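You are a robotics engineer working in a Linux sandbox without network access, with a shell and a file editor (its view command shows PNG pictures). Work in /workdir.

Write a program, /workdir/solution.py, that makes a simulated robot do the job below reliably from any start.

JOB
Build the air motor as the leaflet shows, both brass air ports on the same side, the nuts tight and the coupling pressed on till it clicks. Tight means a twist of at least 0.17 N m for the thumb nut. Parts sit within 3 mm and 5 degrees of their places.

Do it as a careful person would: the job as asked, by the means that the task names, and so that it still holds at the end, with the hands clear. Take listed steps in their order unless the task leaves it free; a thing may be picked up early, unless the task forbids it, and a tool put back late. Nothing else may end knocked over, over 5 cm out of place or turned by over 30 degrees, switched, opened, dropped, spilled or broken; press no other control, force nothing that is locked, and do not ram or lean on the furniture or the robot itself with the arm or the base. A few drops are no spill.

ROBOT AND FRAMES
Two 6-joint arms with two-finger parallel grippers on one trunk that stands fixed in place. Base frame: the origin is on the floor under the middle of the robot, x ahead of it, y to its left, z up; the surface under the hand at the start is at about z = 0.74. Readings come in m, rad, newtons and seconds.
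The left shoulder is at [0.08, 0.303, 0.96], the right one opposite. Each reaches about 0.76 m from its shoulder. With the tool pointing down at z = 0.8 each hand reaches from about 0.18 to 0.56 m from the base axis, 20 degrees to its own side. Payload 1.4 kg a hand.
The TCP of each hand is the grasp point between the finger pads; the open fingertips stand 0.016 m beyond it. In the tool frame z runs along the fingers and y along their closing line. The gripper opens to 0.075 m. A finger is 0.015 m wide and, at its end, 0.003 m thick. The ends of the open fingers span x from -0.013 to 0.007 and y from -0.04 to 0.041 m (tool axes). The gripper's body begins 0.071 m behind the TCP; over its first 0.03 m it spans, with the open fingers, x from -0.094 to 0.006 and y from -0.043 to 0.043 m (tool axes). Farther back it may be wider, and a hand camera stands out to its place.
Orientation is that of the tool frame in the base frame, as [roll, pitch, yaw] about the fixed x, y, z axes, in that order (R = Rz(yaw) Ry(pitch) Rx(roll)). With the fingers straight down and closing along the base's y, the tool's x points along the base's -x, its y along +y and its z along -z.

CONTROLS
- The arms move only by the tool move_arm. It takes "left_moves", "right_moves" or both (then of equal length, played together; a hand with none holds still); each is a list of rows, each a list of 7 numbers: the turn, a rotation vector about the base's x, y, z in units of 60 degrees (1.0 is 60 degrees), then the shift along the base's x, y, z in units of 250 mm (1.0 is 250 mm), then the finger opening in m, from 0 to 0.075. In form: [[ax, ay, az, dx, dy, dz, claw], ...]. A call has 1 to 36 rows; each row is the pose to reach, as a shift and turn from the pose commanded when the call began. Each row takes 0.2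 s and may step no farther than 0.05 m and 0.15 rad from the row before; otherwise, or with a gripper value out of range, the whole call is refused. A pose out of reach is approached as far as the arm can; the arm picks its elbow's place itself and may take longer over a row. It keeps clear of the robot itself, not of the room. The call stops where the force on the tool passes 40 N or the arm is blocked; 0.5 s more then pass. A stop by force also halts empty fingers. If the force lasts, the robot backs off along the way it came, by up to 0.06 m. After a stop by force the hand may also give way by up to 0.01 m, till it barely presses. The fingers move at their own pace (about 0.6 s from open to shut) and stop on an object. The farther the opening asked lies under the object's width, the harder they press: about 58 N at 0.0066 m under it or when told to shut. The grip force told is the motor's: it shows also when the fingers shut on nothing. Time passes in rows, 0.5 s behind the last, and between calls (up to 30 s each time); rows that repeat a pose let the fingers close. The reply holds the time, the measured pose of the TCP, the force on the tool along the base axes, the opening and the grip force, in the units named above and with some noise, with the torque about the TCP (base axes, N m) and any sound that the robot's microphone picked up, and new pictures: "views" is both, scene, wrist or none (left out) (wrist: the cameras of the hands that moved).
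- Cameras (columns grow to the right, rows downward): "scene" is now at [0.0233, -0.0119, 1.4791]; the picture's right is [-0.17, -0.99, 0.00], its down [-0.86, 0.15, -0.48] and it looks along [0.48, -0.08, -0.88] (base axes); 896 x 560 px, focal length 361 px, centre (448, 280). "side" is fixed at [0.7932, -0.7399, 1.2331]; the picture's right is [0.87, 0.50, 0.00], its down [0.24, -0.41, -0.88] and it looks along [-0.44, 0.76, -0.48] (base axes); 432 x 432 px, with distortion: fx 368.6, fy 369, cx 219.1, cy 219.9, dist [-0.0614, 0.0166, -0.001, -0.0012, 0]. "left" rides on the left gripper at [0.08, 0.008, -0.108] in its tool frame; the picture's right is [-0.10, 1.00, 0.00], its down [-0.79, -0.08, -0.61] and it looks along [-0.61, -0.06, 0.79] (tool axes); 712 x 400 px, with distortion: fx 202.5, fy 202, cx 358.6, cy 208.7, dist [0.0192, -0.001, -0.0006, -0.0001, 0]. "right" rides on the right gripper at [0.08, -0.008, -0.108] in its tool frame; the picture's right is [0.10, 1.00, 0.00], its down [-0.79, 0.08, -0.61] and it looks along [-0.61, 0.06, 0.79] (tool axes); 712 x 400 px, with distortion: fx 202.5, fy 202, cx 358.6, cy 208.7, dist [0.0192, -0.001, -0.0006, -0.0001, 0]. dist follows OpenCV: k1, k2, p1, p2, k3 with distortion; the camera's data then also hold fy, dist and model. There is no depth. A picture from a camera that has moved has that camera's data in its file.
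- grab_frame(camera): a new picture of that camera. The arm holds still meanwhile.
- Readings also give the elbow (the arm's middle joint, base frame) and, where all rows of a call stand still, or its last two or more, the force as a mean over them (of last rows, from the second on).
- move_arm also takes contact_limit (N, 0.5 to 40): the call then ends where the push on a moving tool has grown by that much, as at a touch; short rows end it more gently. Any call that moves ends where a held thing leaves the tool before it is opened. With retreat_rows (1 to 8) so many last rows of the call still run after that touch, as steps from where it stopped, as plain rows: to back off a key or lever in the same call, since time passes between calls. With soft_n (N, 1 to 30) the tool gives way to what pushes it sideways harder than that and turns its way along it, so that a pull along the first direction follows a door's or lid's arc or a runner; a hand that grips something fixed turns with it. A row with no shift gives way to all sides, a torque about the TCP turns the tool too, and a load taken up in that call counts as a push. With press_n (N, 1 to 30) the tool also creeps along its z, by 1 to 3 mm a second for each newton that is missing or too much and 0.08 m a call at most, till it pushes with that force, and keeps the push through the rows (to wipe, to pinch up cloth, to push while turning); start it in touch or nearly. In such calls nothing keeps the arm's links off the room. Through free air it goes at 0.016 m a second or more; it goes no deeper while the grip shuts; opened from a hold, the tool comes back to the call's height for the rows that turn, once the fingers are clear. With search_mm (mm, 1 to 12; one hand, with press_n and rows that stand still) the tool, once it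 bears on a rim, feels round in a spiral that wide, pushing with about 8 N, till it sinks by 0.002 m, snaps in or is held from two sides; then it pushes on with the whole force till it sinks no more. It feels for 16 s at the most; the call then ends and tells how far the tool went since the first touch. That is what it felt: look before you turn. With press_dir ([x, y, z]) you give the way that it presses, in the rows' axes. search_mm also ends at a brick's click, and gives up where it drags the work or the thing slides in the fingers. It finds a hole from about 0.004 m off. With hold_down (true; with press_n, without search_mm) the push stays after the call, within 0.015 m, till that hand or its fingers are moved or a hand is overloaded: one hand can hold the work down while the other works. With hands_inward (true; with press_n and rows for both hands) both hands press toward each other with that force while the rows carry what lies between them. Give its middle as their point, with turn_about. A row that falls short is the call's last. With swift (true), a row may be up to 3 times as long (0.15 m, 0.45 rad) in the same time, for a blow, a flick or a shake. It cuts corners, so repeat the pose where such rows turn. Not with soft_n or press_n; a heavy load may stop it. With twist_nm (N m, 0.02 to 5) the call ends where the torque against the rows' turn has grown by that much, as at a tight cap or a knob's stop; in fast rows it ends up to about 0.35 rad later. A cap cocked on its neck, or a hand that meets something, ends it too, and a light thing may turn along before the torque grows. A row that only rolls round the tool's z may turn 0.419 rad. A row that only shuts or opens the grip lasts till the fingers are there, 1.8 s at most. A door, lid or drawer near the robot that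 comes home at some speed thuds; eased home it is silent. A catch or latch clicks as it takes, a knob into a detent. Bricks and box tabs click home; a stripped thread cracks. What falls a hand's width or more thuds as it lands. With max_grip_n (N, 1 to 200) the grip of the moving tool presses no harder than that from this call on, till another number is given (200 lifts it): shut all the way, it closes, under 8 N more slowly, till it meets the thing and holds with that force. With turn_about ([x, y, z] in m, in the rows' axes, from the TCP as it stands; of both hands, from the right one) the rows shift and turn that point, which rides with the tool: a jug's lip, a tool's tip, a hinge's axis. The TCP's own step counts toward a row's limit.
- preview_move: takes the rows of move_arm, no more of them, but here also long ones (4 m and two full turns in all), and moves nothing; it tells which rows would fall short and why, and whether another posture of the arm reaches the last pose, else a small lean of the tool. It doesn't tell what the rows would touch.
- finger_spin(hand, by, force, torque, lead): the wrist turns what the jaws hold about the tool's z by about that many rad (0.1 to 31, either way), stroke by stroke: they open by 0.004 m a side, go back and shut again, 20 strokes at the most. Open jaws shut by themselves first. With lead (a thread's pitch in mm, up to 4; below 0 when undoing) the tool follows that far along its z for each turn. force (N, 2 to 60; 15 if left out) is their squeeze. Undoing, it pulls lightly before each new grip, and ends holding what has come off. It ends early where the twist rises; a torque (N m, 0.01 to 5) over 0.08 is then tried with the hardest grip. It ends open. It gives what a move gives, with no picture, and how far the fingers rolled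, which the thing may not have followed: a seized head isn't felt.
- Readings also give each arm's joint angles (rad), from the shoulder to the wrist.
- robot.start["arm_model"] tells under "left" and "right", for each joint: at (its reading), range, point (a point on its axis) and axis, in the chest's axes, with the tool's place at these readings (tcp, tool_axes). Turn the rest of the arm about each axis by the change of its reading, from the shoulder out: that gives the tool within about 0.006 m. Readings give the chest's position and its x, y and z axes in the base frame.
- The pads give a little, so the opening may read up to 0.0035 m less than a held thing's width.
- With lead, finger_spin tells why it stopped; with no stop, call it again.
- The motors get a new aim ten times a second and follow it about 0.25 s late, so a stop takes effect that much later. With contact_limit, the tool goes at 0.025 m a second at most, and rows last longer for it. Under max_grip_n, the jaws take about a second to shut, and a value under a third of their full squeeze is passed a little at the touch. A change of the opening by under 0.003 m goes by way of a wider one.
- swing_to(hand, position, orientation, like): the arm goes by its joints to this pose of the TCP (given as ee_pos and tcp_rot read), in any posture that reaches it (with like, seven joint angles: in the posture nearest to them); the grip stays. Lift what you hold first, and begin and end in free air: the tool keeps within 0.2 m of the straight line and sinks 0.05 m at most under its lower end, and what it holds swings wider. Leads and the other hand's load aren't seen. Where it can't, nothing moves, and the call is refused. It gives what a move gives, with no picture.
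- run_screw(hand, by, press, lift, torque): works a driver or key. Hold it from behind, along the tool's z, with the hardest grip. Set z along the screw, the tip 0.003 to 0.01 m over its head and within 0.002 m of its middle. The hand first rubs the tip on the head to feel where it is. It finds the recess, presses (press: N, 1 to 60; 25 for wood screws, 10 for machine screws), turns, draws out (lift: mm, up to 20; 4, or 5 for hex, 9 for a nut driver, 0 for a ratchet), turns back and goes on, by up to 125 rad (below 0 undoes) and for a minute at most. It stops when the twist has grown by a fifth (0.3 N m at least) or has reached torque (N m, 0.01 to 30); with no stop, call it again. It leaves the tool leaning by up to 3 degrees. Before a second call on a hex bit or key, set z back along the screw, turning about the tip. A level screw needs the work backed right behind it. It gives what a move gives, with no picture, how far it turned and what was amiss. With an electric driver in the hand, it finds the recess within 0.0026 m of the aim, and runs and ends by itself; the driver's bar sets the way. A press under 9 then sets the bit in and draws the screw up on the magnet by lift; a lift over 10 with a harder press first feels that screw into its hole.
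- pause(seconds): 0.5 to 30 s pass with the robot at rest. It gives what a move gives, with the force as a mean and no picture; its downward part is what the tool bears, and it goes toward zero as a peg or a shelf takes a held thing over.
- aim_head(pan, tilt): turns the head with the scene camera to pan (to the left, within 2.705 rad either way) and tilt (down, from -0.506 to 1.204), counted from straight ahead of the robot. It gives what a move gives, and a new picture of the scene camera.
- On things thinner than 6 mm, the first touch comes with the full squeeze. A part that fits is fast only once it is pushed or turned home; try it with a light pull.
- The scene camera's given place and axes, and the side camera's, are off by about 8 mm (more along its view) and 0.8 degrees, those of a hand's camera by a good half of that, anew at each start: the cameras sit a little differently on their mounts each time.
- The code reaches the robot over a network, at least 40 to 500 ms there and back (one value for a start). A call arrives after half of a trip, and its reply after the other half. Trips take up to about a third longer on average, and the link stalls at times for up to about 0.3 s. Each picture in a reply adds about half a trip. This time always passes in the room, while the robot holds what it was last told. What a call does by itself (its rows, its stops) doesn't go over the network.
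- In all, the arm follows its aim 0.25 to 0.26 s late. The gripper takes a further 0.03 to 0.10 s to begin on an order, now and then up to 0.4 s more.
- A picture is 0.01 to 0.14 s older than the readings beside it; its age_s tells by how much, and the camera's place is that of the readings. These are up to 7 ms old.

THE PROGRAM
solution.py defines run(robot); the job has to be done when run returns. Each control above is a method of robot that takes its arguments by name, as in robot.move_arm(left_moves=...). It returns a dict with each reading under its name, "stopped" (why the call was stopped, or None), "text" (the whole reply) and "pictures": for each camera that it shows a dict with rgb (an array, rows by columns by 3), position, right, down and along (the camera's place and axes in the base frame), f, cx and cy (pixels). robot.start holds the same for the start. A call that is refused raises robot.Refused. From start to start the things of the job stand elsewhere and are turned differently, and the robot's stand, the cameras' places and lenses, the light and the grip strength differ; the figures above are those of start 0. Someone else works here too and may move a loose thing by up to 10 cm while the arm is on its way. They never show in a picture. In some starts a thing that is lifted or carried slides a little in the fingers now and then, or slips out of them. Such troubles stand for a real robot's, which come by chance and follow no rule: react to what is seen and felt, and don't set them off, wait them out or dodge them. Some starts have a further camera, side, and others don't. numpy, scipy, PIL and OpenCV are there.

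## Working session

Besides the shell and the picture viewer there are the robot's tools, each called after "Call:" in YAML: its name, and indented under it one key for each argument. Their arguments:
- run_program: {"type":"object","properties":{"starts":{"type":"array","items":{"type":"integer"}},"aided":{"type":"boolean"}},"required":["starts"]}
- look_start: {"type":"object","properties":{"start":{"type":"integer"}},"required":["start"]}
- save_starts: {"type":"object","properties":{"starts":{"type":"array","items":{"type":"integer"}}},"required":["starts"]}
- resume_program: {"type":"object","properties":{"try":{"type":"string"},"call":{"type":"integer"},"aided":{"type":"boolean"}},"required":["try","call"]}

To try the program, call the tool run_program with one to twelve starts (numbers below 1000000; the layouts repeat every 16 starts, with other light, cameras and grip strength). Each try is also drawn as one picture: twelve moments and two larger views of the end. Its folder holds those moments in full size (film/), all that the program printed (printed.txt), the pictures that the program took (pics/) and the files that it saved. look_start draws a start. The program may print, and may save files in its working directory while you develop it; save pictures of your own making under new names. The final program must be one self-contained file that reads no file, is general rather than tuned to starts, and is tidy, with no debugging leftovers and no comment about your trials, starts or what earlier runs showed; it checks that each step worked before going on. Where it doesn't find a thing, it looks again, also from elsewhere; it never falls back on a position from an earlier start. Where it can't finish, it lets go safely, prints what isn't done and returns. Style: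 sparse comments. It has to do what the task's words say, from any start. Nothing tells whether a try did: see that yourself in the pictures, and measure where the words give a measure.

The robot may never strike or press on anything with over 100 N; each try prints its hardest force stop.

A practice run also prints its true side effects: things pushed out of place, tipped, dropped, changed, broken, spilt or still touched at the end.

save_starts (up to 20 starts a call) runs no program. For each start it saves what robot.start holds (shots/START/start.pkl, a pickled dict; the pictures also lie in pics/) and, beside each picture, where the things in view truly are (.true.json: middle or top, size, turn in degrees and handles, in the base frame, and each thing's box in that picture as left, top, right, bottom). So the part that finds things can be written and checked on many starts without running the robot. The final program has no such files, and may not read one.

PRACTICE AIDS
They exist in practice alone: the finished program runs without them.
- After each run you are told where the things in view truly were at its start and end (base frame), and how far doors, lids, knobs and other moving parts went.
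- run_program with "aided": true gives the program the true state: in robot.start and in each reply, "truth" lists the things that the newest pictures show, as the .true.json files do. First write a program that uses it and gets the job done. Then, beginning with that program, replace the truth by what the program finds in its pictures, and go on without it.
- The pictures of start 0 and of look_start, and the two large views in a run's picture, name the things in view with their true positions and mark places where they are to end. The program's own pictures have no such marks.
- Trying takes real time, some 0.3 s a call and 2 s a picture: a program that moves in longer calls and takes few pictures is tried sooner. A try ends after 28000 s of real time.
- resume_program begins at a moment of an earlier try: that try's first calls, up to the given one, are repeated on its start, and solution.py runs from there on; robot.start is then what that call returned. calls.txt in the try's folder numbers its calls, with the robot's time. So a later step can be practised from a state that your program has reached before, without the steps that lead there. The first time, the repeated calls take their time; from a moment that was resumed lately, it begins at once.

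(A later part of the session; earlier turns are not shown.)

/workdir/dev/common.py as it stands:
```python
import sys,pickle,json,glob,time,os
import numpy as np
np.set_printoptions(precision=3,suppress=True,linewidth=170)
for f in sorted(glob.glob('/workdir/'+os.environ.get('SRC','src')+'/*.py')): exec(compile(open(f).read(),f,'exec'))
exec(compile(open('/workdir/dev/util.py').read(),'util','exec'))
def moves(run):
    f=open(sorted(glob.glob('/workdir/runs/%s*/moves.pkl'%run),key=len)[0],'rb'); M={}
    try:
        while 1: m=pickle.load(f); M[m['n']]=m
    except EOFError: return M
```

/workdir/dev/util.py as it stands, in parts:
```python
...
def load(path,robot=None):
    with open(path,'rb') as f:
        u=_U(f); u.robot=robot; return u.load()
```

```bash
cd /workdir; cat src/h_bench.py src/i_hands.py src/k_run.py
```

```text
# ---------------------------------------------------------------- knowing the bench

SIDES = np.array([0, 70, -70, 35, -35]) * DEG


def note(*words):
    pass


class Bench:
    """Finds the things and keeps track of them."""

    def __init__(self, robot):
        self.robot, self.scene = robot, Scene()
        self.filter, self.world = self.scene.filter, self.scene.world
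        self.left, self.right = self.arms = [Arm(robot, self.scene, side) for side in SHOULDER]
        self.left.other, self.right.other = self.right, self.left
        self.neck = Frame(self.filter, None, np.eye(4), np.zeros(6))
        self.head = Frame(self.filter, self.neck, np.eye(4), spread([6, 6, 10], 0.8))
        self.built, self.top, self.base, self.sought = [], None, None, None
        for arm in self.arms:
            match = locate(View(robot.start["pictures"][arm.side], arm.camera), arm.tool, [],
                           self.scene.doubt(arm.camera, arm.tool))
            if match and match.share > 0.4:
                self.filter.commit([term(self.filter, match.outline, match.rel, 1)])
        self.doubt, self.errors = self.filter.P.copy(), [arm.tool.errors.copy() for arm in self.arms]

    def overview(self, pan=0.0, tilt=1.0):
        for arm in self.arms:
            arm.park()
        picture = self.robot.aim_head(pan=pan, tilt=tilt)["pictures"]["scene"]
        self.neck.rel = told_pose(picture)
        return View(picture, self.head)

    def peek(self, point, turn=0.0):
        """Brings a free hand's camera near a point, from a heading turned by about that much. Returns the arm."""
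        options = []
        for arm in self.arms:
            out = arm.outward(pose(None, point))
            for a, tilt, back in block(np.linspace(-92, 92, 9) * DEG, TILTS[:5], (0.0, 0.04, 0.08, 0.13, 0.2)):
                yaw = np.arctan2(out[1], out[0]) + a
                T = pose(tool_axes(yaw, tilt), [*(point[:2] - back * rz(yaw)[:2, 0]), 0.865])
                seen, across = apply(inv(T @ arm.camera.rel), point), max(0, -np.sign(arm.home[1, 3]) * T[1, 3])
                rim = max(0, -seen[1] / seen[2] - 0.55)
                options.append((norm(seen) + 0.03 * tilt + 0.15 * abs(a - turn) + 0.25 * rim + across, arm, T))
        for _, arm, T in sorted(options, key=lambda o: o[0]):
            if not arm.held and arm.reach(T) > 0.08 and arm.clearance(T, 0.06, self.scene.walls) > 0.025:
                arm.other.park()
                route = arm.route(T, 0.06)
                if route:
                    arm.travel(T, 0.06, route)
                    return arm
        raise Trouble("no hand can look there")

    def settle(self, thing, level=TABLE):
        """Takes in that a thing stands or lies on a level."""
        thing.shape, down = shape_at(thing.name, thing.pose()), way_down(thing)
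        level += resting(thing.name, down)[2, 3]
        self.filter.constrain(self.world, thing, lambda T: [T[2, 3] - level, *T[:2, :3] @ down],
                              [0.05 * MM, 1e-3, 1e-3])

    def found_at(self, thing, T):
        """Starts afresh with a thing that one picture shows at T."""
        sd = spread([20, 20, 0.05], [0.05, 0.05, 9 * bool(thing.shape.period or lying(T))])
        thing.reset(self.world, T, np.zeros(6))
        thing.loosen(spread([20, 20, 8], [3, 3, 0]) if thing.name == "bearing" else sd, unturned(T))
        thing.shape, thing.nearest = shape_at(thing.name, T), 0.0

    def survey(self, number=0):
        """Finds every thing with the head, then looks at each from near."""
        scene, pans = self.scene, np.array([0, 0.35, -0.35, 0, 0]) + 0.1 * np.sin(2 * number)
        scene.things.clear()
        self.filter.P = np.pad(self.doubt, (0, len(self.filter.x) - len(self.doubt))) * (1 + 0.5 * number)
        for arm, errors in zip(self.arms, self.errors):
            arm.tool.errors = errors.copy()
        for pan, tilt in zip(pans, (1.0, 0.9, 0.9, 0.7, 1.2)):
            view, known = self.overview(pan, tilt), len(scene.things)
            if not known:
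                self.top, scene.walls = free_bench(view)
            for kind, count in COUNTS.items():
                need = count - len(scene.all(kind))
                for match in detect(view, kind, scene.things, self.top, need + 2, number > 0)[:need] if need else ():
                    self.found_at(scene.add(kind), match.place)
            scene.fit(view, scene.things[known:])
            if len(scene.things) == sum(COUNTS.values()):
                break
        else:
            raise Trouble("not found: " + ", ".join(k for k, n in COUNTS.items() if len(scene.all(k)) < n))
        for y in (-0.06, -0.02, 0.02, 0.06):
            vane = scene.add("vane")
            vane.reset(scene.all("vane rack")[0], pose(None, [0, y, 0.006]), spread([0.8, 0.5, 0.2], [1.5, 1, 1]))
            vane.attach(self.world)
        for arm in self.arms:
            arm.tool.read(self.robot.start)
            scene.fit(View(self.robot.start["pictures"][arm.side], arm.camera), (), 7)
            arm.tool.read(arm.reply)
        for thing in sorted(scene.things, key=lambda t: (t.name != "cylinder", t.name == "bearing", t.pose()[1, 3])):
            if thing.name != "vane":
                self.study(thing)
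        self.base = scene.all("base")[0]
        self.top, scene.walls = free_bench(self.overview(pans[0]))

    def study(self, thing):
        """Looks at a thing from near, and from other sides while there is doubt about it."""
        if thing.name == "bearing":
            return self.study_bearing(thing)
        for turn in SIDES:
            if not turn and thing.name in ("nut", "coupling", "rotor", "plate") and 0 < thing.nearest < 0.3:
                return
            view = self.peek(apply(thing.pose(), thing.shape.middle), turn).view()
            found = self.scene.fit(view, [thing], 5)
            for other in found:
                distance = norm(view.camera.pose()[:3, 3] - other.pose()[:3, 3])
                other.nearest = min(other.nearest or 1, distance)
            if thing not in found:
                if not self.find_again(view, thing, 0.14) and turn:
                    break
            elif thing.name == "vane rack":
                return self.scene.fit(view, self.scene.all("vane"), 0)
            elif thing.name == "rotor" and not lying(thing.pose()):
                places = [thing.pose() @ pose(rz(a)) for a in np.arange(-45, 45, 15) * DEG]
                return self.choose(view, thing, places, spread([1, 1, 0], [0, 0, 5]))
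            elif thing.name not in SIDED or abs(thing.port) > 25 or lying(thing.pose()):
                return self.face_port(thing)
        if thing.name in SIDED and thing.nearest:
            return self.face_port(thing)
        raise Trouble("the %s is not to be seen" % thing.name)

    def face_port(self, thing):
        """Turns the model round if the port was seen on its other flank. Says whether it did."""
        if thing.port >= 0 or lying(thing.pose()):
            return False
        note("  FLIP", thing.name, thing.port)
        thing.turn(rz(np.pi))
        thing.loosen(spread([2, 2, 0], [0, 0, 3]))
        thing.port *= -1
        return True

    def choose(self, view, thing, places, sd):
        """Moves a thing to the one of several poses that the view bears out best."""
        others = self.scene.things + self.scene.tools
        match = locate(view, thing, others, self.scene.doubt(view.camera, thing) + thing.variance(sd), places)
        if match:
            thing.turn((inv(thing.pose()) @ view.camera.pose() @ match.outline.rel)[:3, :3])
            thing.loosen(sd)
        return self.scene.fit(view, [thing], 0)

    def bearing_rests(self, bearing):
        """Where along its line of sight a bearing may rest: flat, on or against a peg, or in the motor."""
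        T, middle = bearing.pose(), bearing.shape.middle
        C = T[:3, :3] @ self.scene.doubt(self.world, bearing)[:3, :3] @ T[:3, :3].T
        way, point = np.r_[C[:2, 2] / (C[2, 2] + MM ** 2), 1], apply(T, middle) - middle
        P = self.scene.cloud(point, 0.2, bearing)
        bench, rack, leaning, raised, motor = (point + way * (TABLE + z * MM - point[2]) for z in (0, 16, 21, 26, 70))
        rests = [pose(None, p) for p in (bench, rack, motor)
                 if abs(P[norm((P - p)[:, :2]) < 0.011, 2].max(initial=TABLE) - p[2]) < 0.003]
        for peg in apply(self.scene.all("bearing rack")[0].pose(), [[0, y * MM, 0.026] for y in PEGS]):
            out = (leaning - peg) * [1, 1, 0]
            if norm(raised - peg) < 0.009:
                rests.append(pose(None, (raised + peg) / 2))
            if 0.011 < norm(out) < 0.024:
                rests.append(pose(rot(LEAN * np.cross(UP, unit(out))), leaning - 0.002 * unit(out)))
        if self.built:
            axis = self.base.pose()[:3, 3]
            nearest = point + way * ((axis - point)[:2] @ way[:2]) / (way[:2] @ way[:2] + 1e-6)
            if norm((nearest - axis)[:2]) < 0.005 and TABLE < nearest[2] < TABLE + 0.09:
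                rests.append(pose(None, nearest))
        return [inv(T) @ U for U in rests or [T]]

    def study_bearing(self, bearing):
        """One or two views from near tell in which way a bearing rests."""
        scene, rests, scores, sd = self.scene, self.bearing_rests(bearing), [], spread([4, 4, 1], [3, 3, 0])
        for turn in SIDES:
            view = self.peek(apply(bearing.pose(), bearing.shape.middle), turn).view()
            scene.fit(view, (), 5)
            matches = [locate(view, bearing, scene.things + scene.tools, np.diag(sd ** 2), [bearing.pose() @ T])
                       for T in rests]
            note("  rests", *["%s %.2f/%.2f" % (show(bearing.pose() @ T), *((m.share, m.score) if m else (0, 0))) for T, m in zip(rests, matches)])
            if any(m and m.share > 0.55 and m.score > 0.7 for m in matches):
                scores.append([m.score if m else 0.5 for m in matches])
                if len(scores) == min(2, len(rests)):
                    T = bearing.pose() @ rests[np.sum(scores, 0).argmax()]
                    bearing.reset(self.world, T, sd)
                    scene.fit(view, [bearing], 0)
                    note("  bearing", show(bearing.pose()))
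                    return lean(T) < LEAN / 2 and self.settle(bearing, T[2, 3])
            elif self.find_again(view, bearing, 0.14):
                rests, scores = self.bearing_rests(bearing), []
        raise Trouble("the bearing is not to be seen")

    def crown(self, thing):
        """The thing itself, or the top of what is built on it."""
        return next((t for t in self.built[::-1] if t.name in ("plate", "cylinder") and t.rides_on(thing)), thing)

    def find_again(self, view, thing, reach):
        """Searches a view for a thing that has left its place."""
        others = [t for t in self.scene.things if not t.rides_on(thing)] + self.scene.tools
        part, before = self.crown(thing), thing.pose()
        rel, region = inv(before) @ part.pose(), self.top * (norm(GRID - apply(before, thing.shape.middle)[:2]) < reach)
        matches = detect(view, part.name, others, region, 4, True, rel[2, 3])
        if matches:
            T = matches[0].place @ inv(rel)
            note("  FOUND", thing.name, show(before), "->", show(T), " ".join("%.2f" % m.score for m in matches))
            if part is thing:
                thing.port = 0.0
            if thing.name in PORTS and not lying(T) and np.cos(heading(T) - heading(before)) < 0:
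                T = T @ pose(rz(np.pi))
            self.found_at(thing, T)
            self.scene.fit(view, [part], 0)
        return bool(matches)

    def examine(self, thing):
        """Looks anew from near at a thing that may have been disturbed."""
        part = self.crown(thing)
        arm = self.peek(apply(part.pose(), part.shape.middle))
        if part is not thing:
            arm.look(part, thing, watch=thing)
        else:
            if thing.name in FALLS:
                self.find_again(arm.view(), thing, 0.06)
            thing.nearest = 0.0
            self.study(thing)

    def take_stock(self):
        """Checks with the head that the loose things are where they were, and follows those that are not."""
        view = self.overview()
        loose = [t for t in self.scene.things if t.parent is self.world and "rack" not in t.name]
        found = self.scene.fit(view, [self.crown(t) for t in loose])
        for thing in loose:
            T, match = thing.pose(), found.get(self.crown(thing))
            doubtful = not match or match.merit < 0.75
            on_motor = T[2, 3] > TABLE + 0.005 and norm(T[:2, 3] - self.base.pose()[:2, 3]) < 0.04
            if on_motor and match and not (doubtful and thing.name == "bearing"):
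                continue
            if thing is self.sought:
                if doubtful and not self.find_again(view, thing, 0.2):
                    self.find_again(view, thing, 2)
            elif not doubtful or thing.name == "vane" or not self.find_again(view, thing, 0.2):
                continue
            with suppress(Trouble):
                self.examine(thing)
# ---------------------------------------------------------------- taking and leaving things

class Hands(Bench):
    def come_to(self, plan, alone=True):
        """Brings the open fingers round a thing."""
        arm, thing, grip, planned = plan.arm, plan.thing, plan.grip, plan.thing.pose()
        self.sought = whole = self.base if thing in self.built else thing
        if alone:
            arm.other.park()

        def goal(height=0.0):
            return arm.above(thing.pose() @ plan.hold, height)

        def check(most):
            found = arm.look(thing, *self.landmarks(thing), watch=whole)
            d = twist(planned, thing.pose())
            if not (thing in found or thing is whole and len(set(found) & set(self.landmarks(thing))) > 1) \
                    or norm(d[:3]) > most or norm(d[3:]) > 12 * DEG:
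                raise Trouble("the %s is not where it was" % thing.name)

        top = apply(thing.pose(), thing.shape.corners)[:, 2].max()
        arm.travel(arm.raised(goal(), max(top + 0.02, arm.outline(goal())[:, 2].min() + 0.045))[-1], grip.wide)
        check(0.02)
        if self.face_port(thing):
            raise Trouble("the port of the %s is on the other side" % thing.name)
        if norm(twist(planned, thing.pose())[:3]) > 0.005 and \
                strain(arm, goal(), [grip.wide], self.scene.cloud(planned[:3, 3], 0.3, whole), 0.02, 0.001) == np.inf:
            raise Trouble("the %s is not where it was" % thing.name)
        planned = thing.pose()
        arm.follow([*arm.raised(goal(0.02), arm.outline(arm.pose())[:, 2].min() - 0.01)[::-1], goal(0.02)])
        for again in range(3):
            if again:
                arm.line(goal(0.02))
            arm.sink(goal(0.012), 0.8)
            check(0.01)
            arm.sink(goal(0.004), 0.7)
            if arm.sink(goal(), 0.3)[2] < -0.0015:
                arm.sink(shifted(goal(), 0.5 * arm.miss(goal())))
            arm.relax()
            check(0.01)
            miss = arm.miss(goal())
            note("  at grip", mm(miss))
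            if abs(miss[2]) < 0.0013 + 0.0005 * again and norm(miss[:2]) < 0.0025 + 0.0005 * again:
                break
        if norm(miss) > 0.007:
            raise Trouble("the fingers do not get round the %s" % thing.name)

    def landmarks(self, thing):
        """The parts of the motor that can be seen, if the thing is on it or on its way there."""
        if thing not in self.built and not isinstance(thing.parent, ToolFrame):
            return []
        return [t for t in self.built[::-1] if t is not thing and t.name not in ("vane", "bearing")]

    @staticmethod
    def close_on(arm, thing, grip):
        arm.grip, arm.grip_gap = grip, arm.fingers(0)[arm.side + "_finger_gap"]
        note("  closed", thing.name, arm.grip_gap)
        if not max(grip.width - 0.005, 0.0008) < arm.grip_gap < grip.width + 0.003:
            raise Trouble("the fingers missed the %s" % thing.name)

    def pick(self, plan):
        arm, thing, grip = plan.arm, plan.thing, plan.grip
        note("PICK", thing.name, arm.side, "%.2f" % plan.cost, show(thing.pose() @ plan.hold), show(plan.target @ plan.hold))
        if arm.held is thing:
            return
        self.come_to(plan)
        self.close_on(arm, thing, grip)
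        arm.held, arm.load = thing, sum(WEIGHTS[t.name] for t in self.scene.things if t.rides_on(thing))
        thing.attach(arm.tool)
        thing.loosen(spread([0.4, 2, 0.3], [2, 0.7, 2]), arm.pose())
        arm.tool.forget(0.7)
        point = [grip.x, 0, grip.tip + 0.004]
        self.filter.constrain(arm.tool, thing, lambda T: [apply(T, point)[1], T[1, 2]], [0.2 * MM, 0.4 * DEG])
        if thing.name == "vane":
            self.filter.constrain(arm.tool, thing, lambda T: T[1, 0], 0.3 * DEG)
        self.lift(arm)
        self.see_held(arm)

    @staticmethod
    def see_held(arm, *marks, watch=None):
        found = arm.look(arm.held, *marks, watch=watch)
        if arm.held not in found:
            raise Trouble("the %s sits askew in the fingers" % arm.held.name)
        return found

    def lift(self, arm, height=0.025):
        """Straight up, and clear of the motor if the load is on it."""
        level = arm.outline(arm.pose())[:, 2].min() + height
        if arm.held and self.built and arm.held is not self.base \
                and norm(arm.held.pose()[:2, 3] - self.base.pose()[:2, 3]) < 0.05:
            level = max(level, self.motor_top() + 0.012)
        arm.follow(arm.raised(arm.pose(), level), step=0.015)

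    def motor_top(self):
        return max(apply(t.pose(), t.shape.corners)[:, 2].max() for t in self.built)

    @staticmethod
    def release(arm, opening):
        arm.load = 0.0
        arm.relax()
        arm.let_go()
        arm.fingers(opening)
        arm.tool.forget(0.7)

    def set_down(self, plan):
        arm, thing = plan.arm, plan.thing

        def goal(height):
            return shifted(plan.target, UP * height) @ inv(thing.rel)

        arm.travel(goal(0.025))
        arm.look(thing)
        arm.line(goal(0.016))
        arm.sink(goal(0.008), 0.8)
        arm.look(thing)
        arm.sink(goal(0.001))
        arm.sink(goal(-0.001), push=arm.load, step=0.005)
        note("  set down", mm(arm.miss(goal(0))), state(arm))
        self.release(arm, plan.grip.wide)
        self.sought = thing
        thing.loosen(spread([1, 1, 3], [3, 3, 1.5]), unturned(thing.pose()))
        self.settle(thing)
        self.lift(arm, 0.03)
        if isinstance(plan.grip, Pinch):
            self.examine(thing)
        elif thing not in arm.look(thing, watch=thing):
            raise Trouble("the %s did not stay where it was put" % thing.name)

    def move(self, plan):
        self.pick(plan)
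        self.set_down(plan)

    def free_spots(self, thing, side):
        """Places on the bench, away from the motor, that the hand on that side reaches; the best first."""
        P = self.scene.cloud(np.array([0.3, 0, TABLE]), 0.7, thing)[::3, :2]
        spots = np.array(block(np.arange(0.28, 0.47, 0.02), side * np.arange(0.1, 0.47, 0.02), [TABLE]))
        spots = spots[self.top[tuple(np.round((spots[:, :2] - GRID[0, 0]) / CELL).astype(int).T)] > 0]
        # The coupling is still about when a hand holds the motor from the side.
        way = [1, thing.name != "coupling"]
        room = np.array([min(norm(P - s[:2]).min(), norm((s[:2] - self.site[:2, 3]) * way) - 0.06) for s in spots])
        score, best = np.minimum(room - thing.shape.radius, 0.07) - 0.15 * norm(spots[:, :2] - [0.36, 0.2 * side]), []
        for i in np.argsort(-score):
            if room[i] > thing.shape.radius + 0.01 and all(norm(spots[i] - s) > 0.05 for s in best):
                best.append(spots[i])
        return best

    def aside(self, thing, rests, grips=None, then=None, spots=3):
        """A plan to leave a thing on a free spot, if possible so that `then` finds a way on from there."""
        side, best = np.sign(thing.pose()[1, 3]) or 1, None
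        for spot in self.free_spots(thing, side)[:spots] + self.free_spots(thing, -side)[:spots // 3]:
            targets = [shifted(T, spot) for T in rests]
            first = plan_carry(self.scene, self.arms, thing, targets, 0.025, grips=grips)
            best = best or first
            if first and (not then or then(first.target)):
                return first
            targets = [T for T in targets if first and len(targets) > 1 and then(T)]
            plan = targets and plan_carry(self.scene, self.arms, thing, targets, 0.025, grips=grips)
            if plan:
                return plan
        return best

    def stand_up(self, thing):
        """A plan that sets a fallen part upright, or else lays it down where that can be done."""
        kind, down = thing.name, way_down(thing)
        steep = Pinch(*PINCHES[kind], (46, 52, 57, 62, -42, -36, -30))
        flat = Pinch(*PINCHES[kind], (90, 110, 70, 130, -90, -70, -110, -50))
        sides = [resting(kind, down if down[1] else (1, 0, 0), a) for a in AROUND[::2]]

        def then(here):
            spot = [*apply(here, thing.shape.middle)[:2], TABLE]
            plan = plan_carry(self.scene, self.arms, thing, spun([pose(None, spot)]), 0.025, grips=[steep], here=here)
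            return plan and plan.cost < 3.5

        # A nut on its head may be taken from any side, and the cylinder may stand on either end.
        for R in [rz(np.pi / 3)] * 6 if down[2] > 0 else [ry(np.pi)] * 2 if kind == "cylinder" else [np.eye(3)]:
            thing.turn(R, thing.shape.middle)
            plan = self.aside(thing, sides, [SHANK], then) if down[2] > 0 \
                else self.aside(thing, spun([np.eye(4)]), [steep], spots=9)
            if plan:
                return plan
        return self.aside(thing, sides, [flat], then, 6)

    def set_aside(self, thing, then=None):
        """Moves a thing to a better place. If it is hemmed in, a neighbour goes instead."""
        near = [t for t in self.scene.things if t.name in ("cylinder", "plate", "nut", "coupling")
                and t not in (thing, *self.built)
                and norm(t.pose()[:2, 3] - thing.pose()[:2, 3]) < t.shape.span + thing.shape.span + 0.03]
        for mover in (thing, *near):
            if lying(mover.pose()) and mover.name in FALLS:
                plan = self.stand_up(mover)
            else:
                rests = spun([np.eye(4)], AROUND[::2] if mover.shape.period else [0])
                way = then if mover is thing else None
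                plan = self.aside(mover, rests, None, way)
                if not plan and mover.name in ENDS:
                    plan = self.aside(mover, rests, ENDS[mover.name], way)
            if plan:
                return self.move(plan)
        raise Trouble("no hand can take the %s" % thing.name)

    def fetch(self, thing, targets, rise, tilts=(-15, 60), headings=AROUND, grips=None):
        """Takes a thing so that it can be put on one of the targets, moving it to a better place first if need be."""
        def way(here=None):
            return plan_carry(self.scene, self.arms, thing, targets(), rise, tilts, grips, headings, here=here)

        for _ in range(5):
            for arm in self.arms:
                if arm.held and arm.held.name != "vane" \
                        and (arm.held is not thing or isinstance(arm.grip, Pinch) or not way()):
                    self.put_away(arm)
            plan = None if thing.parent is self.world and lying(thing.pose()) else way()
            if plan:
                self.pick(plan)
                return plan
            if thing.name == "vane":
                break
            note("RELAY")
            self.set_aside(thing, way)
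        raise Trouble("no hand can bring the %s to its place" % thing.name)

    def put_away(self, arm):
        """Leaves what a hand holds on a free spot."""
        thing, rests = arm.held, spun([np.eye(4)], AROUND if arm.held.shape.period else [0])
        self.lift(arm)
        plan = self.aside(thing, rests, spots=12)
        if not plan and isinstance(arm.grip, Pinch):
            down = min(FALLS[thing.name], key=lambda d: abs(d[2]) - d @ thing.rel[2, :3])
            plan = self.aside(thing, [resting(thing.name, down, a) for a in AROUND], spots=12)
        if not plan:
            raise Trouble("there is no place to leave the %s" % thing.name)
        self.set_down(plan)

    def clear_hands(self, keep=()):
        """Lets go of everything but the kinds of things to keep, and parks the arms."""
        for arm in sorted(self.arms, key=lambda a: -a.pose()[2, 3]):
            low = arm.outline(arm.pose())[:, 2].min()
            if arm.held and arm.held.name not in keep:
                self.put_away(arm)
            elif low < 0.85:
                arm.relax()
                if not arm.held:
                    arm.fingers(max(arm.opening, min(0.075, arm.tool.shape.gap + 0.012)))
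                self.lift(arm, 0.855 - low)
            arm.park()
def run(robot):
    job, todo = Job(robot), [("the whole motor",)]
    try:
        job.prepare()
        todo = list(job.steps())
        while todo:
            job.attempt(*todo[0][1:])
            todo.pop(0)
    except Exception as trouble:
        print("Stopped, since %s. Not done: %s." % (trouble, ", ".join(step[0] for step in todo)))
    for last in (False, False, True):
        try:
            job.clear_hands()
            break
        except Exception as trouble:
            if last:
                print("The hands are not clear, since %s." % trouble)
    if not todo:
        print("The air motor is built.")
```

```bash
cd /workdir; python3 - <<'E'
import cv2,numpy as np
R='runs/050_start223/pics/'
a=[cv2.imread(R+n+'.png') for n in ('078_left','090_left','093_left','097_left')]
s=cv2.imread(R+'088_scene.png')[200:400,270:626]; s=cv2.resize(s,(712,400),interpolation=cv2.INTER_CUBIC)
s2=cv2.imread(R+'095_scene.png')[200:400,270:626]; s2=cv2.resize(s2,(712,400),interpolation=cv2.INTER_CUBIC)
cv2.imwrite('/tmp/a.png',np.vstack([np.hstack([a[0],s]),np.hstack(a[1:3]),np.hstack([s2,a[3]])]))
E
cat src/f_arm.py
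```

```text
# ---------------------------------------------------------------- moving the arms

STIFFNESS = np.array([80, 80, 80, 40, 10, 10])
STICK = 2.4 * MM


class Trouble(Exception):
    """A step has failed in a way that the caller may be able to mend."""


class Stopped(Trouble):
    """The robot has ended a move on its force reading."""


def camera_mount(side):
    s = 1 if side == "left" else -1
    axes = np.array([[-0.0975 * s, -0.7866, -0.6097], [0.9952, -0.077 * s, -0.0597 * s], [0, -0.6126, 0.7904]])
    return rigid(pose(axes, [0.08, 0.008 * s, -0.1066]))


class Arm:
    """One arm. Poses given to it are true poses of the tool."""

    def __init__(self, robot, scene, side):
        self.robot, self.scene, self.side = robot, scene, side
        self.tool = ToolFrame(scene.filter, side, robot.start)
        self.camera = Frame(scene.filter, self.tool, camera_mount(side), spread([4, 4, 6], 0.4))
        self.command, self.opening, self.held, self.other = self.tool.reading, 0.075, None, None
        self.reply, self.load, self.trim, self.grip_gap = robot.start, 0.0, np.zeros(3), 0.0
        self.adrift, self.failures = False, []
        self.home = pose(tool_axes(0), [0.24, np.sign(SHOULDER[side][1]) * 0.44, 0.95])
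        scene.tools.append(self.tool)

    def pose(self):
        return self.tool.pose()

    def reach(self, *poses):
        """The room left to the joints' ends and to the other arm's side of the bench."""
        return min(min(self.tool.joints_for(T)[1], 3 * (np.sign(self.home[1, 3]) * T[1, 3] + 0.22)) for T in poses)

    def outward(self, T):
        return unit((T[:3, 3] - SHOULDER[self.side]) * [1, 1, 0])

    def take(self, reply):
        self.reply = reply
        for tool in self.scene.tools:
            tool.read(reply)
        return reply

    def play(self, commands, opening=None, **options):
        self.opening = self.opening if opening is None else opening
        for i in range(0, len(commands), 36):
            part = commands[i:i + 36]
            rows = [[*(rotvec(T[:3, :3] @ self.command[:3, :3].T) / (60 * DEG)).tolist(),
                     *((T[:3, 3] - self.command[:3, 3]) / 0.25).tolist(), float(self.opening)] for T in part]
            reply = self.take(self.robot.move_arm(**{self.side + "_moves": rows}, **options))
            short = "out of reach" in reply["text"]
            self.command = self.tool.reading if reply["stopped"] or short else part[-1]
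            self.adrift |= bool(reply["stopped"]) or short
            if self.held and self.tool.shape.gap < 0.45 * self.grip_gap:
                lost = self.let_go()
                with suppress(Stopped):
                    self.relax()
                raise Trouble("the %s slipped out of the fingers" % lost.name)
            if reply["stopped"] and "twist_nm" not in options:
                raise Stopped("the %s arm was stopped: %s" % (self.side, reply["stopped"]))
            if short and norm(commands[-1][:3, 3] - self.command[:3, 3]) > 0.015:
                raise Trouble("the %s arm fell short" % self.side)
            if reply["stopped"] or short:
                break
        return reply

    def let_go(self):
        thing, self.held, self.load = self.held, None, 0.0
        thing.attach(self.scene.world)
        return thing

    def aim(self, T, push=0.0):
        """The joint command that holds the hand at T under its load while it pushes down."""
        q, room = self.tool.joints_for(T)
        if q is None or room < -0.01 and room < self.tool.joints_for(self.pose())[1] - 0.01:
            raise Trouble("a pose is out of reach")
        force = (self.load - push) * T[2, :3]
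        point = apply(self.held.rel, self.held.shape.middle) if self.held else np.array([0, 0, 0.016])
        return q + jacobian(self.side, q).T @ np.r_[force, np.cross(point, force)] / STIFFNESS

    def follow(self, poses, opening=None, step=0.04, hold=2, push=0.0, **options):
        """Goes through the poses, from each to the next by its joints."""
        commands, q = [self.command], joints(self.side, self.command)
        for T in poses:
            goal = np.clip(self.aim(T, push), Q_MIN - [0, 0, 0.06, 0, 0, 0], Q_MAX)
            q = goal if q is None else q
            d = twist(commands[-1], forward(self.side, goal))
            n = max(1, int(np.ceil(max(norm(d[:3]) / step, norm(d[3:]) / 0.14))))
            while True:
                part = [forward(self.side, q + (goal - q) * (i + 1) / n) for i in range(n)]
                steps = np.array([twist(a, b) for a, b in zip([commands[-1], *part], part)])
                if norm(steps[:, :3]).max() < 0.048 and norm(steps[:, 3:]).max() < 0.147 or n > 80:
                    break
                n += 1
            commands, q = commands + part, goal
        return self.play(commands[1:] + commands[-1:] * hold, opening, **options)

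    def line(self, T, opening=None, step=0.02, **options):
        start = self.pose()
        n = max(1, int(np.ceil(norm(T[:3, 3] - start[:3, 3]) / step)))
        return self.follow([blend(start, T, (i + 1) / n) for i in range(n)], opening, **options)

    def miss(self, T):
        return T[:3, 3] - self.pose()[:3, 3]

    def sink(self, T, gain=0.0, **options):
        """A step down to T. The joints stick, so the command leads by the trim, which is learnt in free air."""
        self.line(shifted(T, self.trim), **options)
        self.trim = np.clip(self.trim + np.clip(gain * self.miss(T), -0.005, 0.005), -0.012, 0.012)
        return self.miss(T)

    def relax(self):
        """Takes the lead out of the command, so that the hand stays where it is when it is shaken."""
        self.follow([self.pose()], hold=1)

    def fingers(self, opening, **options):
        return self.play([self.command], opening, **options)

    def view(self):
        return View(self.robot.grab_frame(camera=self.side)["pictures"][self.side], self.camera)

    def look(self, *wanted, watch=None):
        """Takes a picture and fits it. The held part may have slid, and the watched one may have been moved."""
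        for again in (0, 1):
            if again:
                self.take(self.robot.pause(seconds=0.7))
            view, T = self.view(), self.pose()
            if self.held:
                slide = self.held.variance(spread([0, 0, 4], 0), unturned(T))
                slide += self.held.variance(spread([0.5 + 3 * again, 0, 0.5 + 3 * again], [0, 6 + 8 * again, 0]), T)
                self.scene.has_moved(view, self.held, slide)
            if watch:
                shove = watch.variance(spread([6, 6, 5 * (watch.name == "bearing")], [0, 0, 8]), unturned(watch.pose()))
                self.scene.has_moved(view, watch, shove)
            found = self.scene.fit(view, wanted)
            if wanted[0] in found and len(set(found) & set(wanted)) >= min(2, len(wanted)):
                break
        return found

    def surface(self, T=None):
        """Points on the hand, the forearm and the upper arm."""
        T = self.pose() if T is None else T
        t = np.linspace(0, 1, 7)[:, None, None, None]
        hand = [(p[:, None] * t + p * (1 - t)).reshape(-1, 3) for p in Gripper.pieces(self.tool.shape.gap)]
        hand = np.unique(np.round(np.vstack(hand) / 0.008), axis=0) * 0.008
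        points = chain(self.side, self.tool.joints_for(T)[0])[1]
        bones = np.vstack([np.linspace(points[i], points[i + 1], 9) for i in (1, 2, 3)])
        ball = 0.04 * unit(np.array(block(*[(-1, 0, 1)] * 3), float))
        return np.vstack([apply(T, hand), (bones[:, None] + ball).reshape(-1, 3)])

    def clearance(self, T, gap, points):
        low = min(apply(T, p)[:, 2].min() for p in Gripper.pieces(gap)[::-1]) - TABLE
        return min(low, Gripper.distance(apply(inv(T), points), gap))

    def outline(self, T):
        """Corners of the hand and its load."""
        P = np.vstack(Gripper.pieces(self.opening))
        return apply(T, np.vstack([P, apply(self.held.rel, self.held.shape.corners)]) if self.held else P)

    def above(self, T, height):
        """A pose higher up. A nearly straight arm misses its aim, so it is drawn in as it rises."""
        q = self.tool.joints_for(T)[0]
        straight = 1 if q is None else ramp(q[2], 55 * DEG, 40 * DEG)
        return shifted(T, height * (UP - 0.4 * straight * self.outward(T)))

    def raised(self, T, level):
        """Poses that take the hand and its load from T up above a level, drawing in where the reach ends."""
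        path, need = [], level - self.outline(T)[:, 2].min()
        steps = int(np.ceil(need / 0.03))
        for i in range(steps):
            options = [shifted(self.above(T, need / steps), k * 0.004 * self.outward(T))
                       for k in (*range(0, -14, -1), 1, 2, 3)]
            T = next((U for bend in (48 * DEG * (i > 0), 0) for U in options
                      if self.reach(U) > 0.015 and self.tool.joints_for(U)[0][2] > bend), options[0])
            path.append(T)
        return path

    def route_room(self, poses, gap):
        """The least room that the hand and its load have along a route, not counting its tight ends."""
        qs = [self.tool.joints_for(T) for T in poses]
        if min(room for _, room in qs[1:]) < 0:
            return -1.0
        points = np.vstack([self.scene.cloud(self.pose()[:3, 3], 2, self.held), self.other.surface()])
        load = self.held and ConvexHull(apply(self.held.rel, self.held.shape.corners)).equations
        least = 0.03
        for (a, _), (b, _) in zip(qs, qs[1:]):
            for t in np.linspace(0, 1, int(np.abs(b - a).max() / 0.04) + 2)[1:]:
                T = self.tool.true_pose(a + t * (b - a))
                near = points[np.abs(points - T[:3, 3]).max(1) < 0.28]
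                room = self.clearance(T, gap, near)
                if self.held:
                    P = apply(inv(T), near[norm(near - T[:3, 3]) < 0.11])
                    room = min(room, self.outline(T)[:, 2].min() - TABLE, *(P @ load[:, :3].T + load[:, 3]).max(1))
                ends = min(norm(T[:3, 3] - E[:3, 3]) for E in (poses[0], poses[-1]))
                least = min(least, room + max(0, 0.014 - 0.25 * ends))
        return least

    def route(self, T, opening=None, least=0.003):
        """Poses that lead to T through free air, or None. Corners are repeated so that they are not cut."""
        start, best = self.pose(), (least, None)
        gap = max(self.tool.shape.gap, self.opening if opening is None else opening)
        routes = [(0, []), (0.85, []), (0.87, []), (0.89, []), (0.87, [self.home]), (0.835, [])]
        for level, via in routes[int(norm(T[:2, 3] - start[:2, 3]) > 0.04):]:
            up, down = self.raised(start, level), [T, *self.raised(T, level)]
            poses = [*up, *up[-1:] * 2, *via, *down[1:][-1:] * 2, *down[::-1]]
            best = max(best, (self.route_room([start, *poses], gap), poses), key=lambda b: b[0])
            if best[0] > 0.012:
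                break
        return best[1]

    def travel(self, T, opening=None, route=None):
        route = route or self.route(T, opening)
        if not route:
            raise Trouble("no free way for the %s arm" % self.side)
        self.follow(route, opening, hold=4)
        self.trim = -STICK * UP
        if norm(self.miss(T)) > 0.025:
            raise Trouble("the %s hand did not get to its place" % self.side)

    def park(self):
        if norm(self.pose()[:3, 3] - self.home[:3, 3]) > 0.02:
            self.travel(self.home, route=self.route(self.home, least=-0.02))
        if self.adrift:
            # After a move that was cut short, only an absolute move tells again what the robot is aiming at.
            T = forward(self.side, self.aim(self.home))
            self.take(self.robot.swing_to(hand=self.side, position=T[:3, 3].tolist(),
                                          orientation=Rotation.from_matrix(T[:3, :3]).as_euler("xyz").tolist()))
            self.command, self.adrift = T, False
```

View /tmp/a.png

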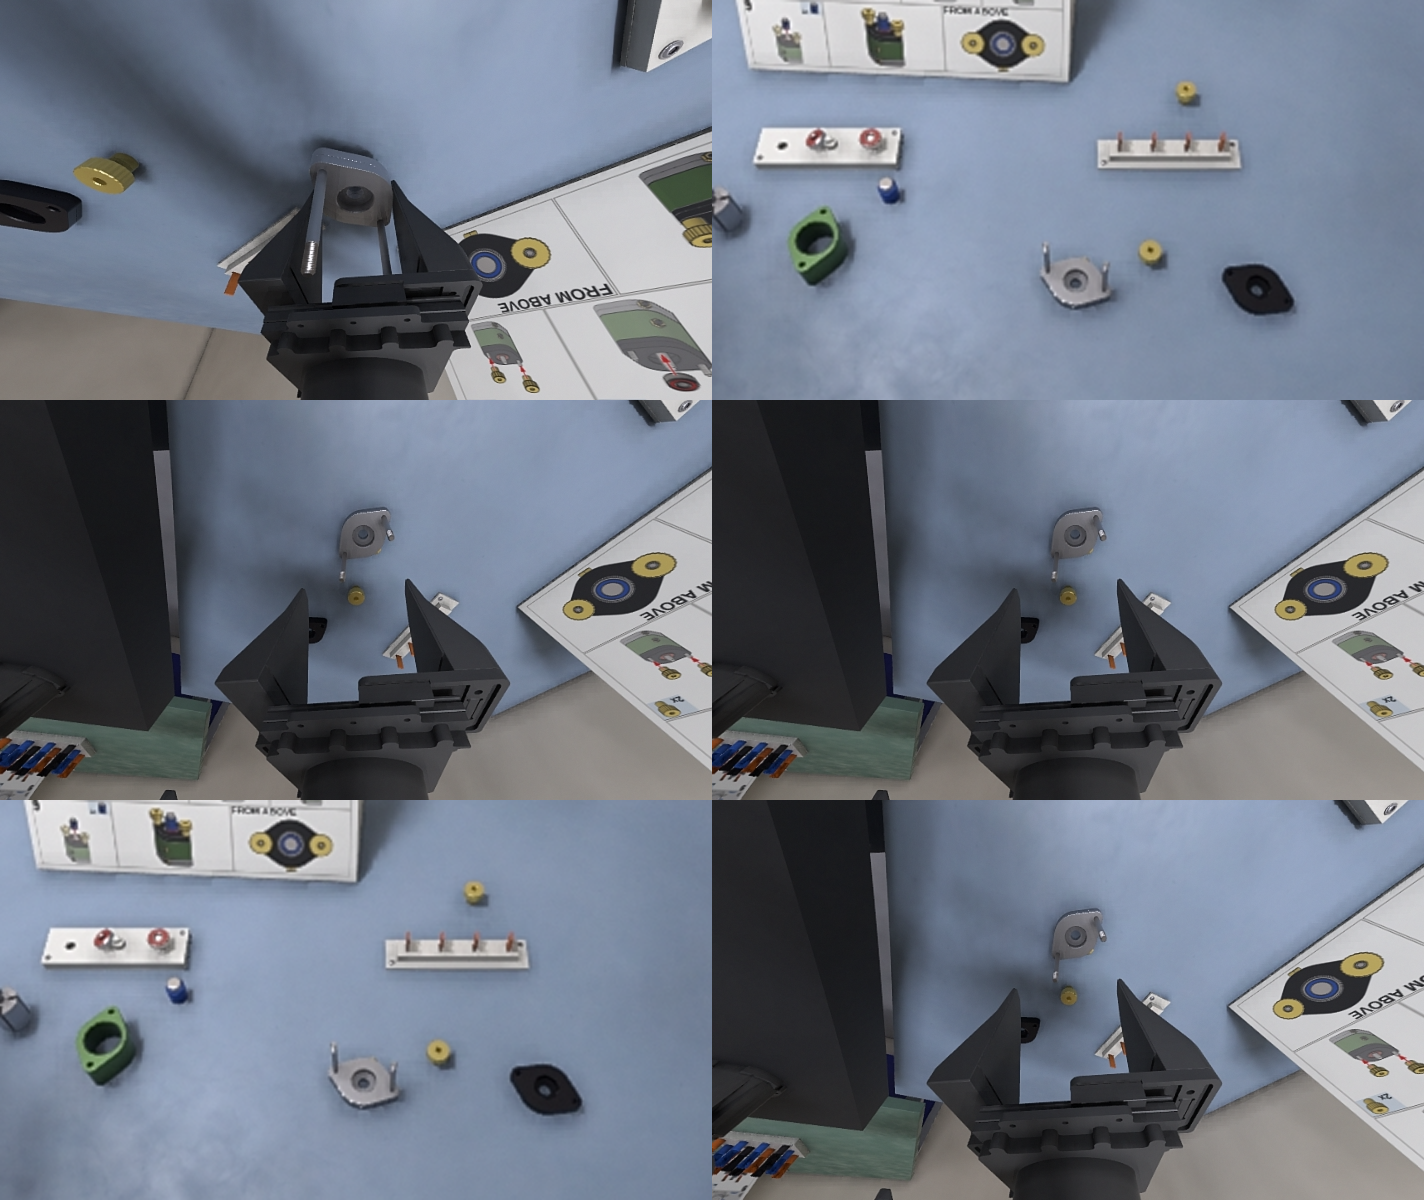

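```bash
cd /workdir; for d in runs/050_start2*; do echo "$d calls $(wc -l < $d/calls.txt) heads: $(grep aim_head $d/calls.txt | awk '{printf "%s(%ss) ",$1,$2}') swings: $(grep swing_to $d/calls.txt | awk '{printf "%s ",$1}') pauses: $(grep -c pause $d/calls.txt) | $(cut -c1-40 $d/printed.txt)"; done; cat dev/fake.py | head -80; python3 - <<'E'
import json
for n in ('066_left','090_left','097_left','104_left','111_left','118_left'):
    print(n,json.load(open('/workdir/runs/050_start223/pics/%s.json'%n))['position'])
E
```

```text
runs/050_start220 calls 1005 heads: 3(6.0s) 23(61.2s) 40(89.5s) 63(133.5s)  swings: 62 866 964  pauses: 18 | The air motor is built.
runs/050_start221 calls 899 heads: 3(4.9s) 29(66.6s)  swings: 739 859  pauses: 13 | The air motor is built.
runs/050_start222 calls 880 heads: 3(5.8s) 21(59.2s)  swings: 709 810  pauses: 11 | The air motor is built.
runs/050_start223 calls 98 heads: 3(5.5s) 25(67.3s) 69(154.6s) 75(170.0s) 81(185.0s) 87(200.1s) 93(215.3s)  swings: 68  pauses: 5 | Stopped, since the base is not where it 
runs/050_start224 calls 937 heads: 3(6.2s) 24(65.9s) 108(214.7s)  swings: 107 763 882  pauses: 10 | The air motor is built.
runs/050_start225 calls 908 heads: 3(7.5s) 30(84.8s)  swings: 743 845  pauses: 12 | The air motor is built.
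runs/050_start226 calls 934 heads: 3(7.5s) 23(58.2s) 404(639.1s)  swings: 403 779 880  pauses: 12 | The air motor is built.
runs/050_start227 calls 893 heads: 3(5.1s) 29(67.2s)  swings: 699 830  pauses: 13 | The air motor is built.
runs/050_start228 calls 910 heads: 3(6.7s) 25(66.5s) 124(210.5s)  swings: 123 764 869  pauses: 9 | The air motor is built.
runs/050_start229 calls 848 heads: 3(6.2s) 27(67.5s)  swings: 704 807  pauses: 9 | The air motor is built.
runs/050_start230 calls 906 heads: 3(5.0s) 27(66.2s)  swings: 755 867  pauses: 12 | The air motor is built.
runs/050_start231 calls 936 heads: 3(5.9s) 29(69.3s)  swings: 762 873  pauses: 10 | The air motor is built.
# offline kinematic stand-in: python3 dev/fake.py RUN/ckN.pkl ...
exec(open('/workdir/dev/common.py').read())
import traceback
LOG=[]
def note(*w): LOG.append(' '.join(map(str,w)))
def state(arm): return ''
class Spy:
    class Refused(Exception): pass
    def __init__(s): s.t=0; s.n=0; s.width=0.02; s.tq=0
    def move_arm(s,**kw):
        s.n+=1
        for arm in s.job.arms:
            rows=kw.get(arm.side+'_moves')
            if not rows: continue
            assert len(rows)<=36; last=np.zeros(7)
            for r in np.array(rows):
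                assert norm(r[3:6]-last[3:6])*0.25<=0.05 and norm(rotvec(rot(r[:3]*60*DEG)@rot(last[:3]*60*DEG).T))<=0.15*(3 if kw.get('swift') else 1) and 0<=r[6]<=0.075,(r,last); last=r
            T=pose(rot(last[:3]*60*DEG)@arm.command[:3,:3],arm.command[:3,3]+last[3:6]*0.25); s.t+=0.2*len(rows)+0.6
            q=joints(arm.side,T)
            if q is not None and arm.load:
                Tt=arm.tool.true_pose(q); force=arm.load*Tt[2,:3]; point=apply(arm.held.rel,arm.held.shape.middle)
                T=forward(arm.side,q-jacobian(arm.side,q).T@np.r_[force,np.cross(point,force)]/STIFFNESS)
            s.r[arm.side+'_ee_pos']=T[:3,3]; s.r[arm.side+'_tcp_rot']=Rotation.from_matrix(T[:3,:3]).as_euler('xyz')
            s.r[arm.side+'_finger_gap']=last[6] or s.width; s.r[arm.side+'_torque']=[0,0,0.6]
        s.r['stopped']='twist' if 'twist_nm' in kw and s.job.holding else None; s.r['text']='snap'
        return dict(s.r)
    def pause(s,**kw): return dict(s.r)
    def swing_to(s,hand,position,orientation): s.r[hand+'_ee_pos']=np.array(position); s.r[hand+'_tcp_rot']=np.array(orientation); return dict(s.r)
def upgrade(job):
    job.base=job.scene.all('base')[0]; job.sought=None
    for a in job.arms: a.adrift=False; a.failures=[]
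    for t in job.scene.things: t.parent=t.parent or job.world
    W=job.scene.walls; job.scene.walls=leaning_box(W[W[:,2]<TABLE+0.001,:2])
class M: merit=1; share=1
def fake():
    Scene.fit=lambda s,view,wanted=(),extra=3:{t:M for t in wanted}
    Scene.has_moved=lambda *a:False
    Arm.view=lambda s:None
    Bench.take_stock=lambda s:None
    co=Hands.close_on
    def close_on(s,arm,thing,grip): s.robot.width=grip.width; s.holding=getattr(s,'holding',0) or grip is FLANKS; co(arm,thing,grip)
    Hands.close_on=close_on
fake(); TRIES=1
def play(job,tag,verbose=False):
    upgrade(job); R=job.robot; R.job=job; R.r={}; job.holding=False
    for a in job.arms: R.r.update({k:v for k,v in a.reply.items() if k.startswith(a.side)})
    LOG.clear(); t0=time.time(); name='site'
    try:
        job.choose_site()
        for name,*step in job.steps(): note('STEP',name); job.attempt(*step)
        job.clear_hands(); res='ok'
    except Exception as e:
        res='FAILED %s: %r'%(name,e)
        if not isinstance(e,Trouble) or verbose: traceback.print_exc()
    picks=[l.split() for l in LOG if l.startswith('PICK')]
    print(tag,res,'%.0fs cpu, %.0fs, %d calls'%(time.time()-t0,R.t,R.n),mm(job.site[:2,3]),' '.join('%s%s%.0f'%(p[1][:2],p[2][0].upper(),180-float(p[10])) for p in picks),'relays',LOG.count('RELAY'),flush=True)
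    if verbose: print('\n'.join(l for l in LOG if not l.startswith('  ')))
    return res
if __name__=='__main__':
    for p in sys.argv[1:]:
        if p!='-v': play(load(p,Spy()),p.split('/')[-2],'-v' in sys.argv)
066_left [0.4105, 0.1112, 0.951]
090_left [0.3034, 0.0666, 0.9964]
097_left [0.3017, 0.0677, 0.9992]
104_left [0.305, 0.0659, 1.0016]
111_left [0.3056, 0.0677, 0.9996]
118_left [0.3056, 0.0672, 0.9972]
```

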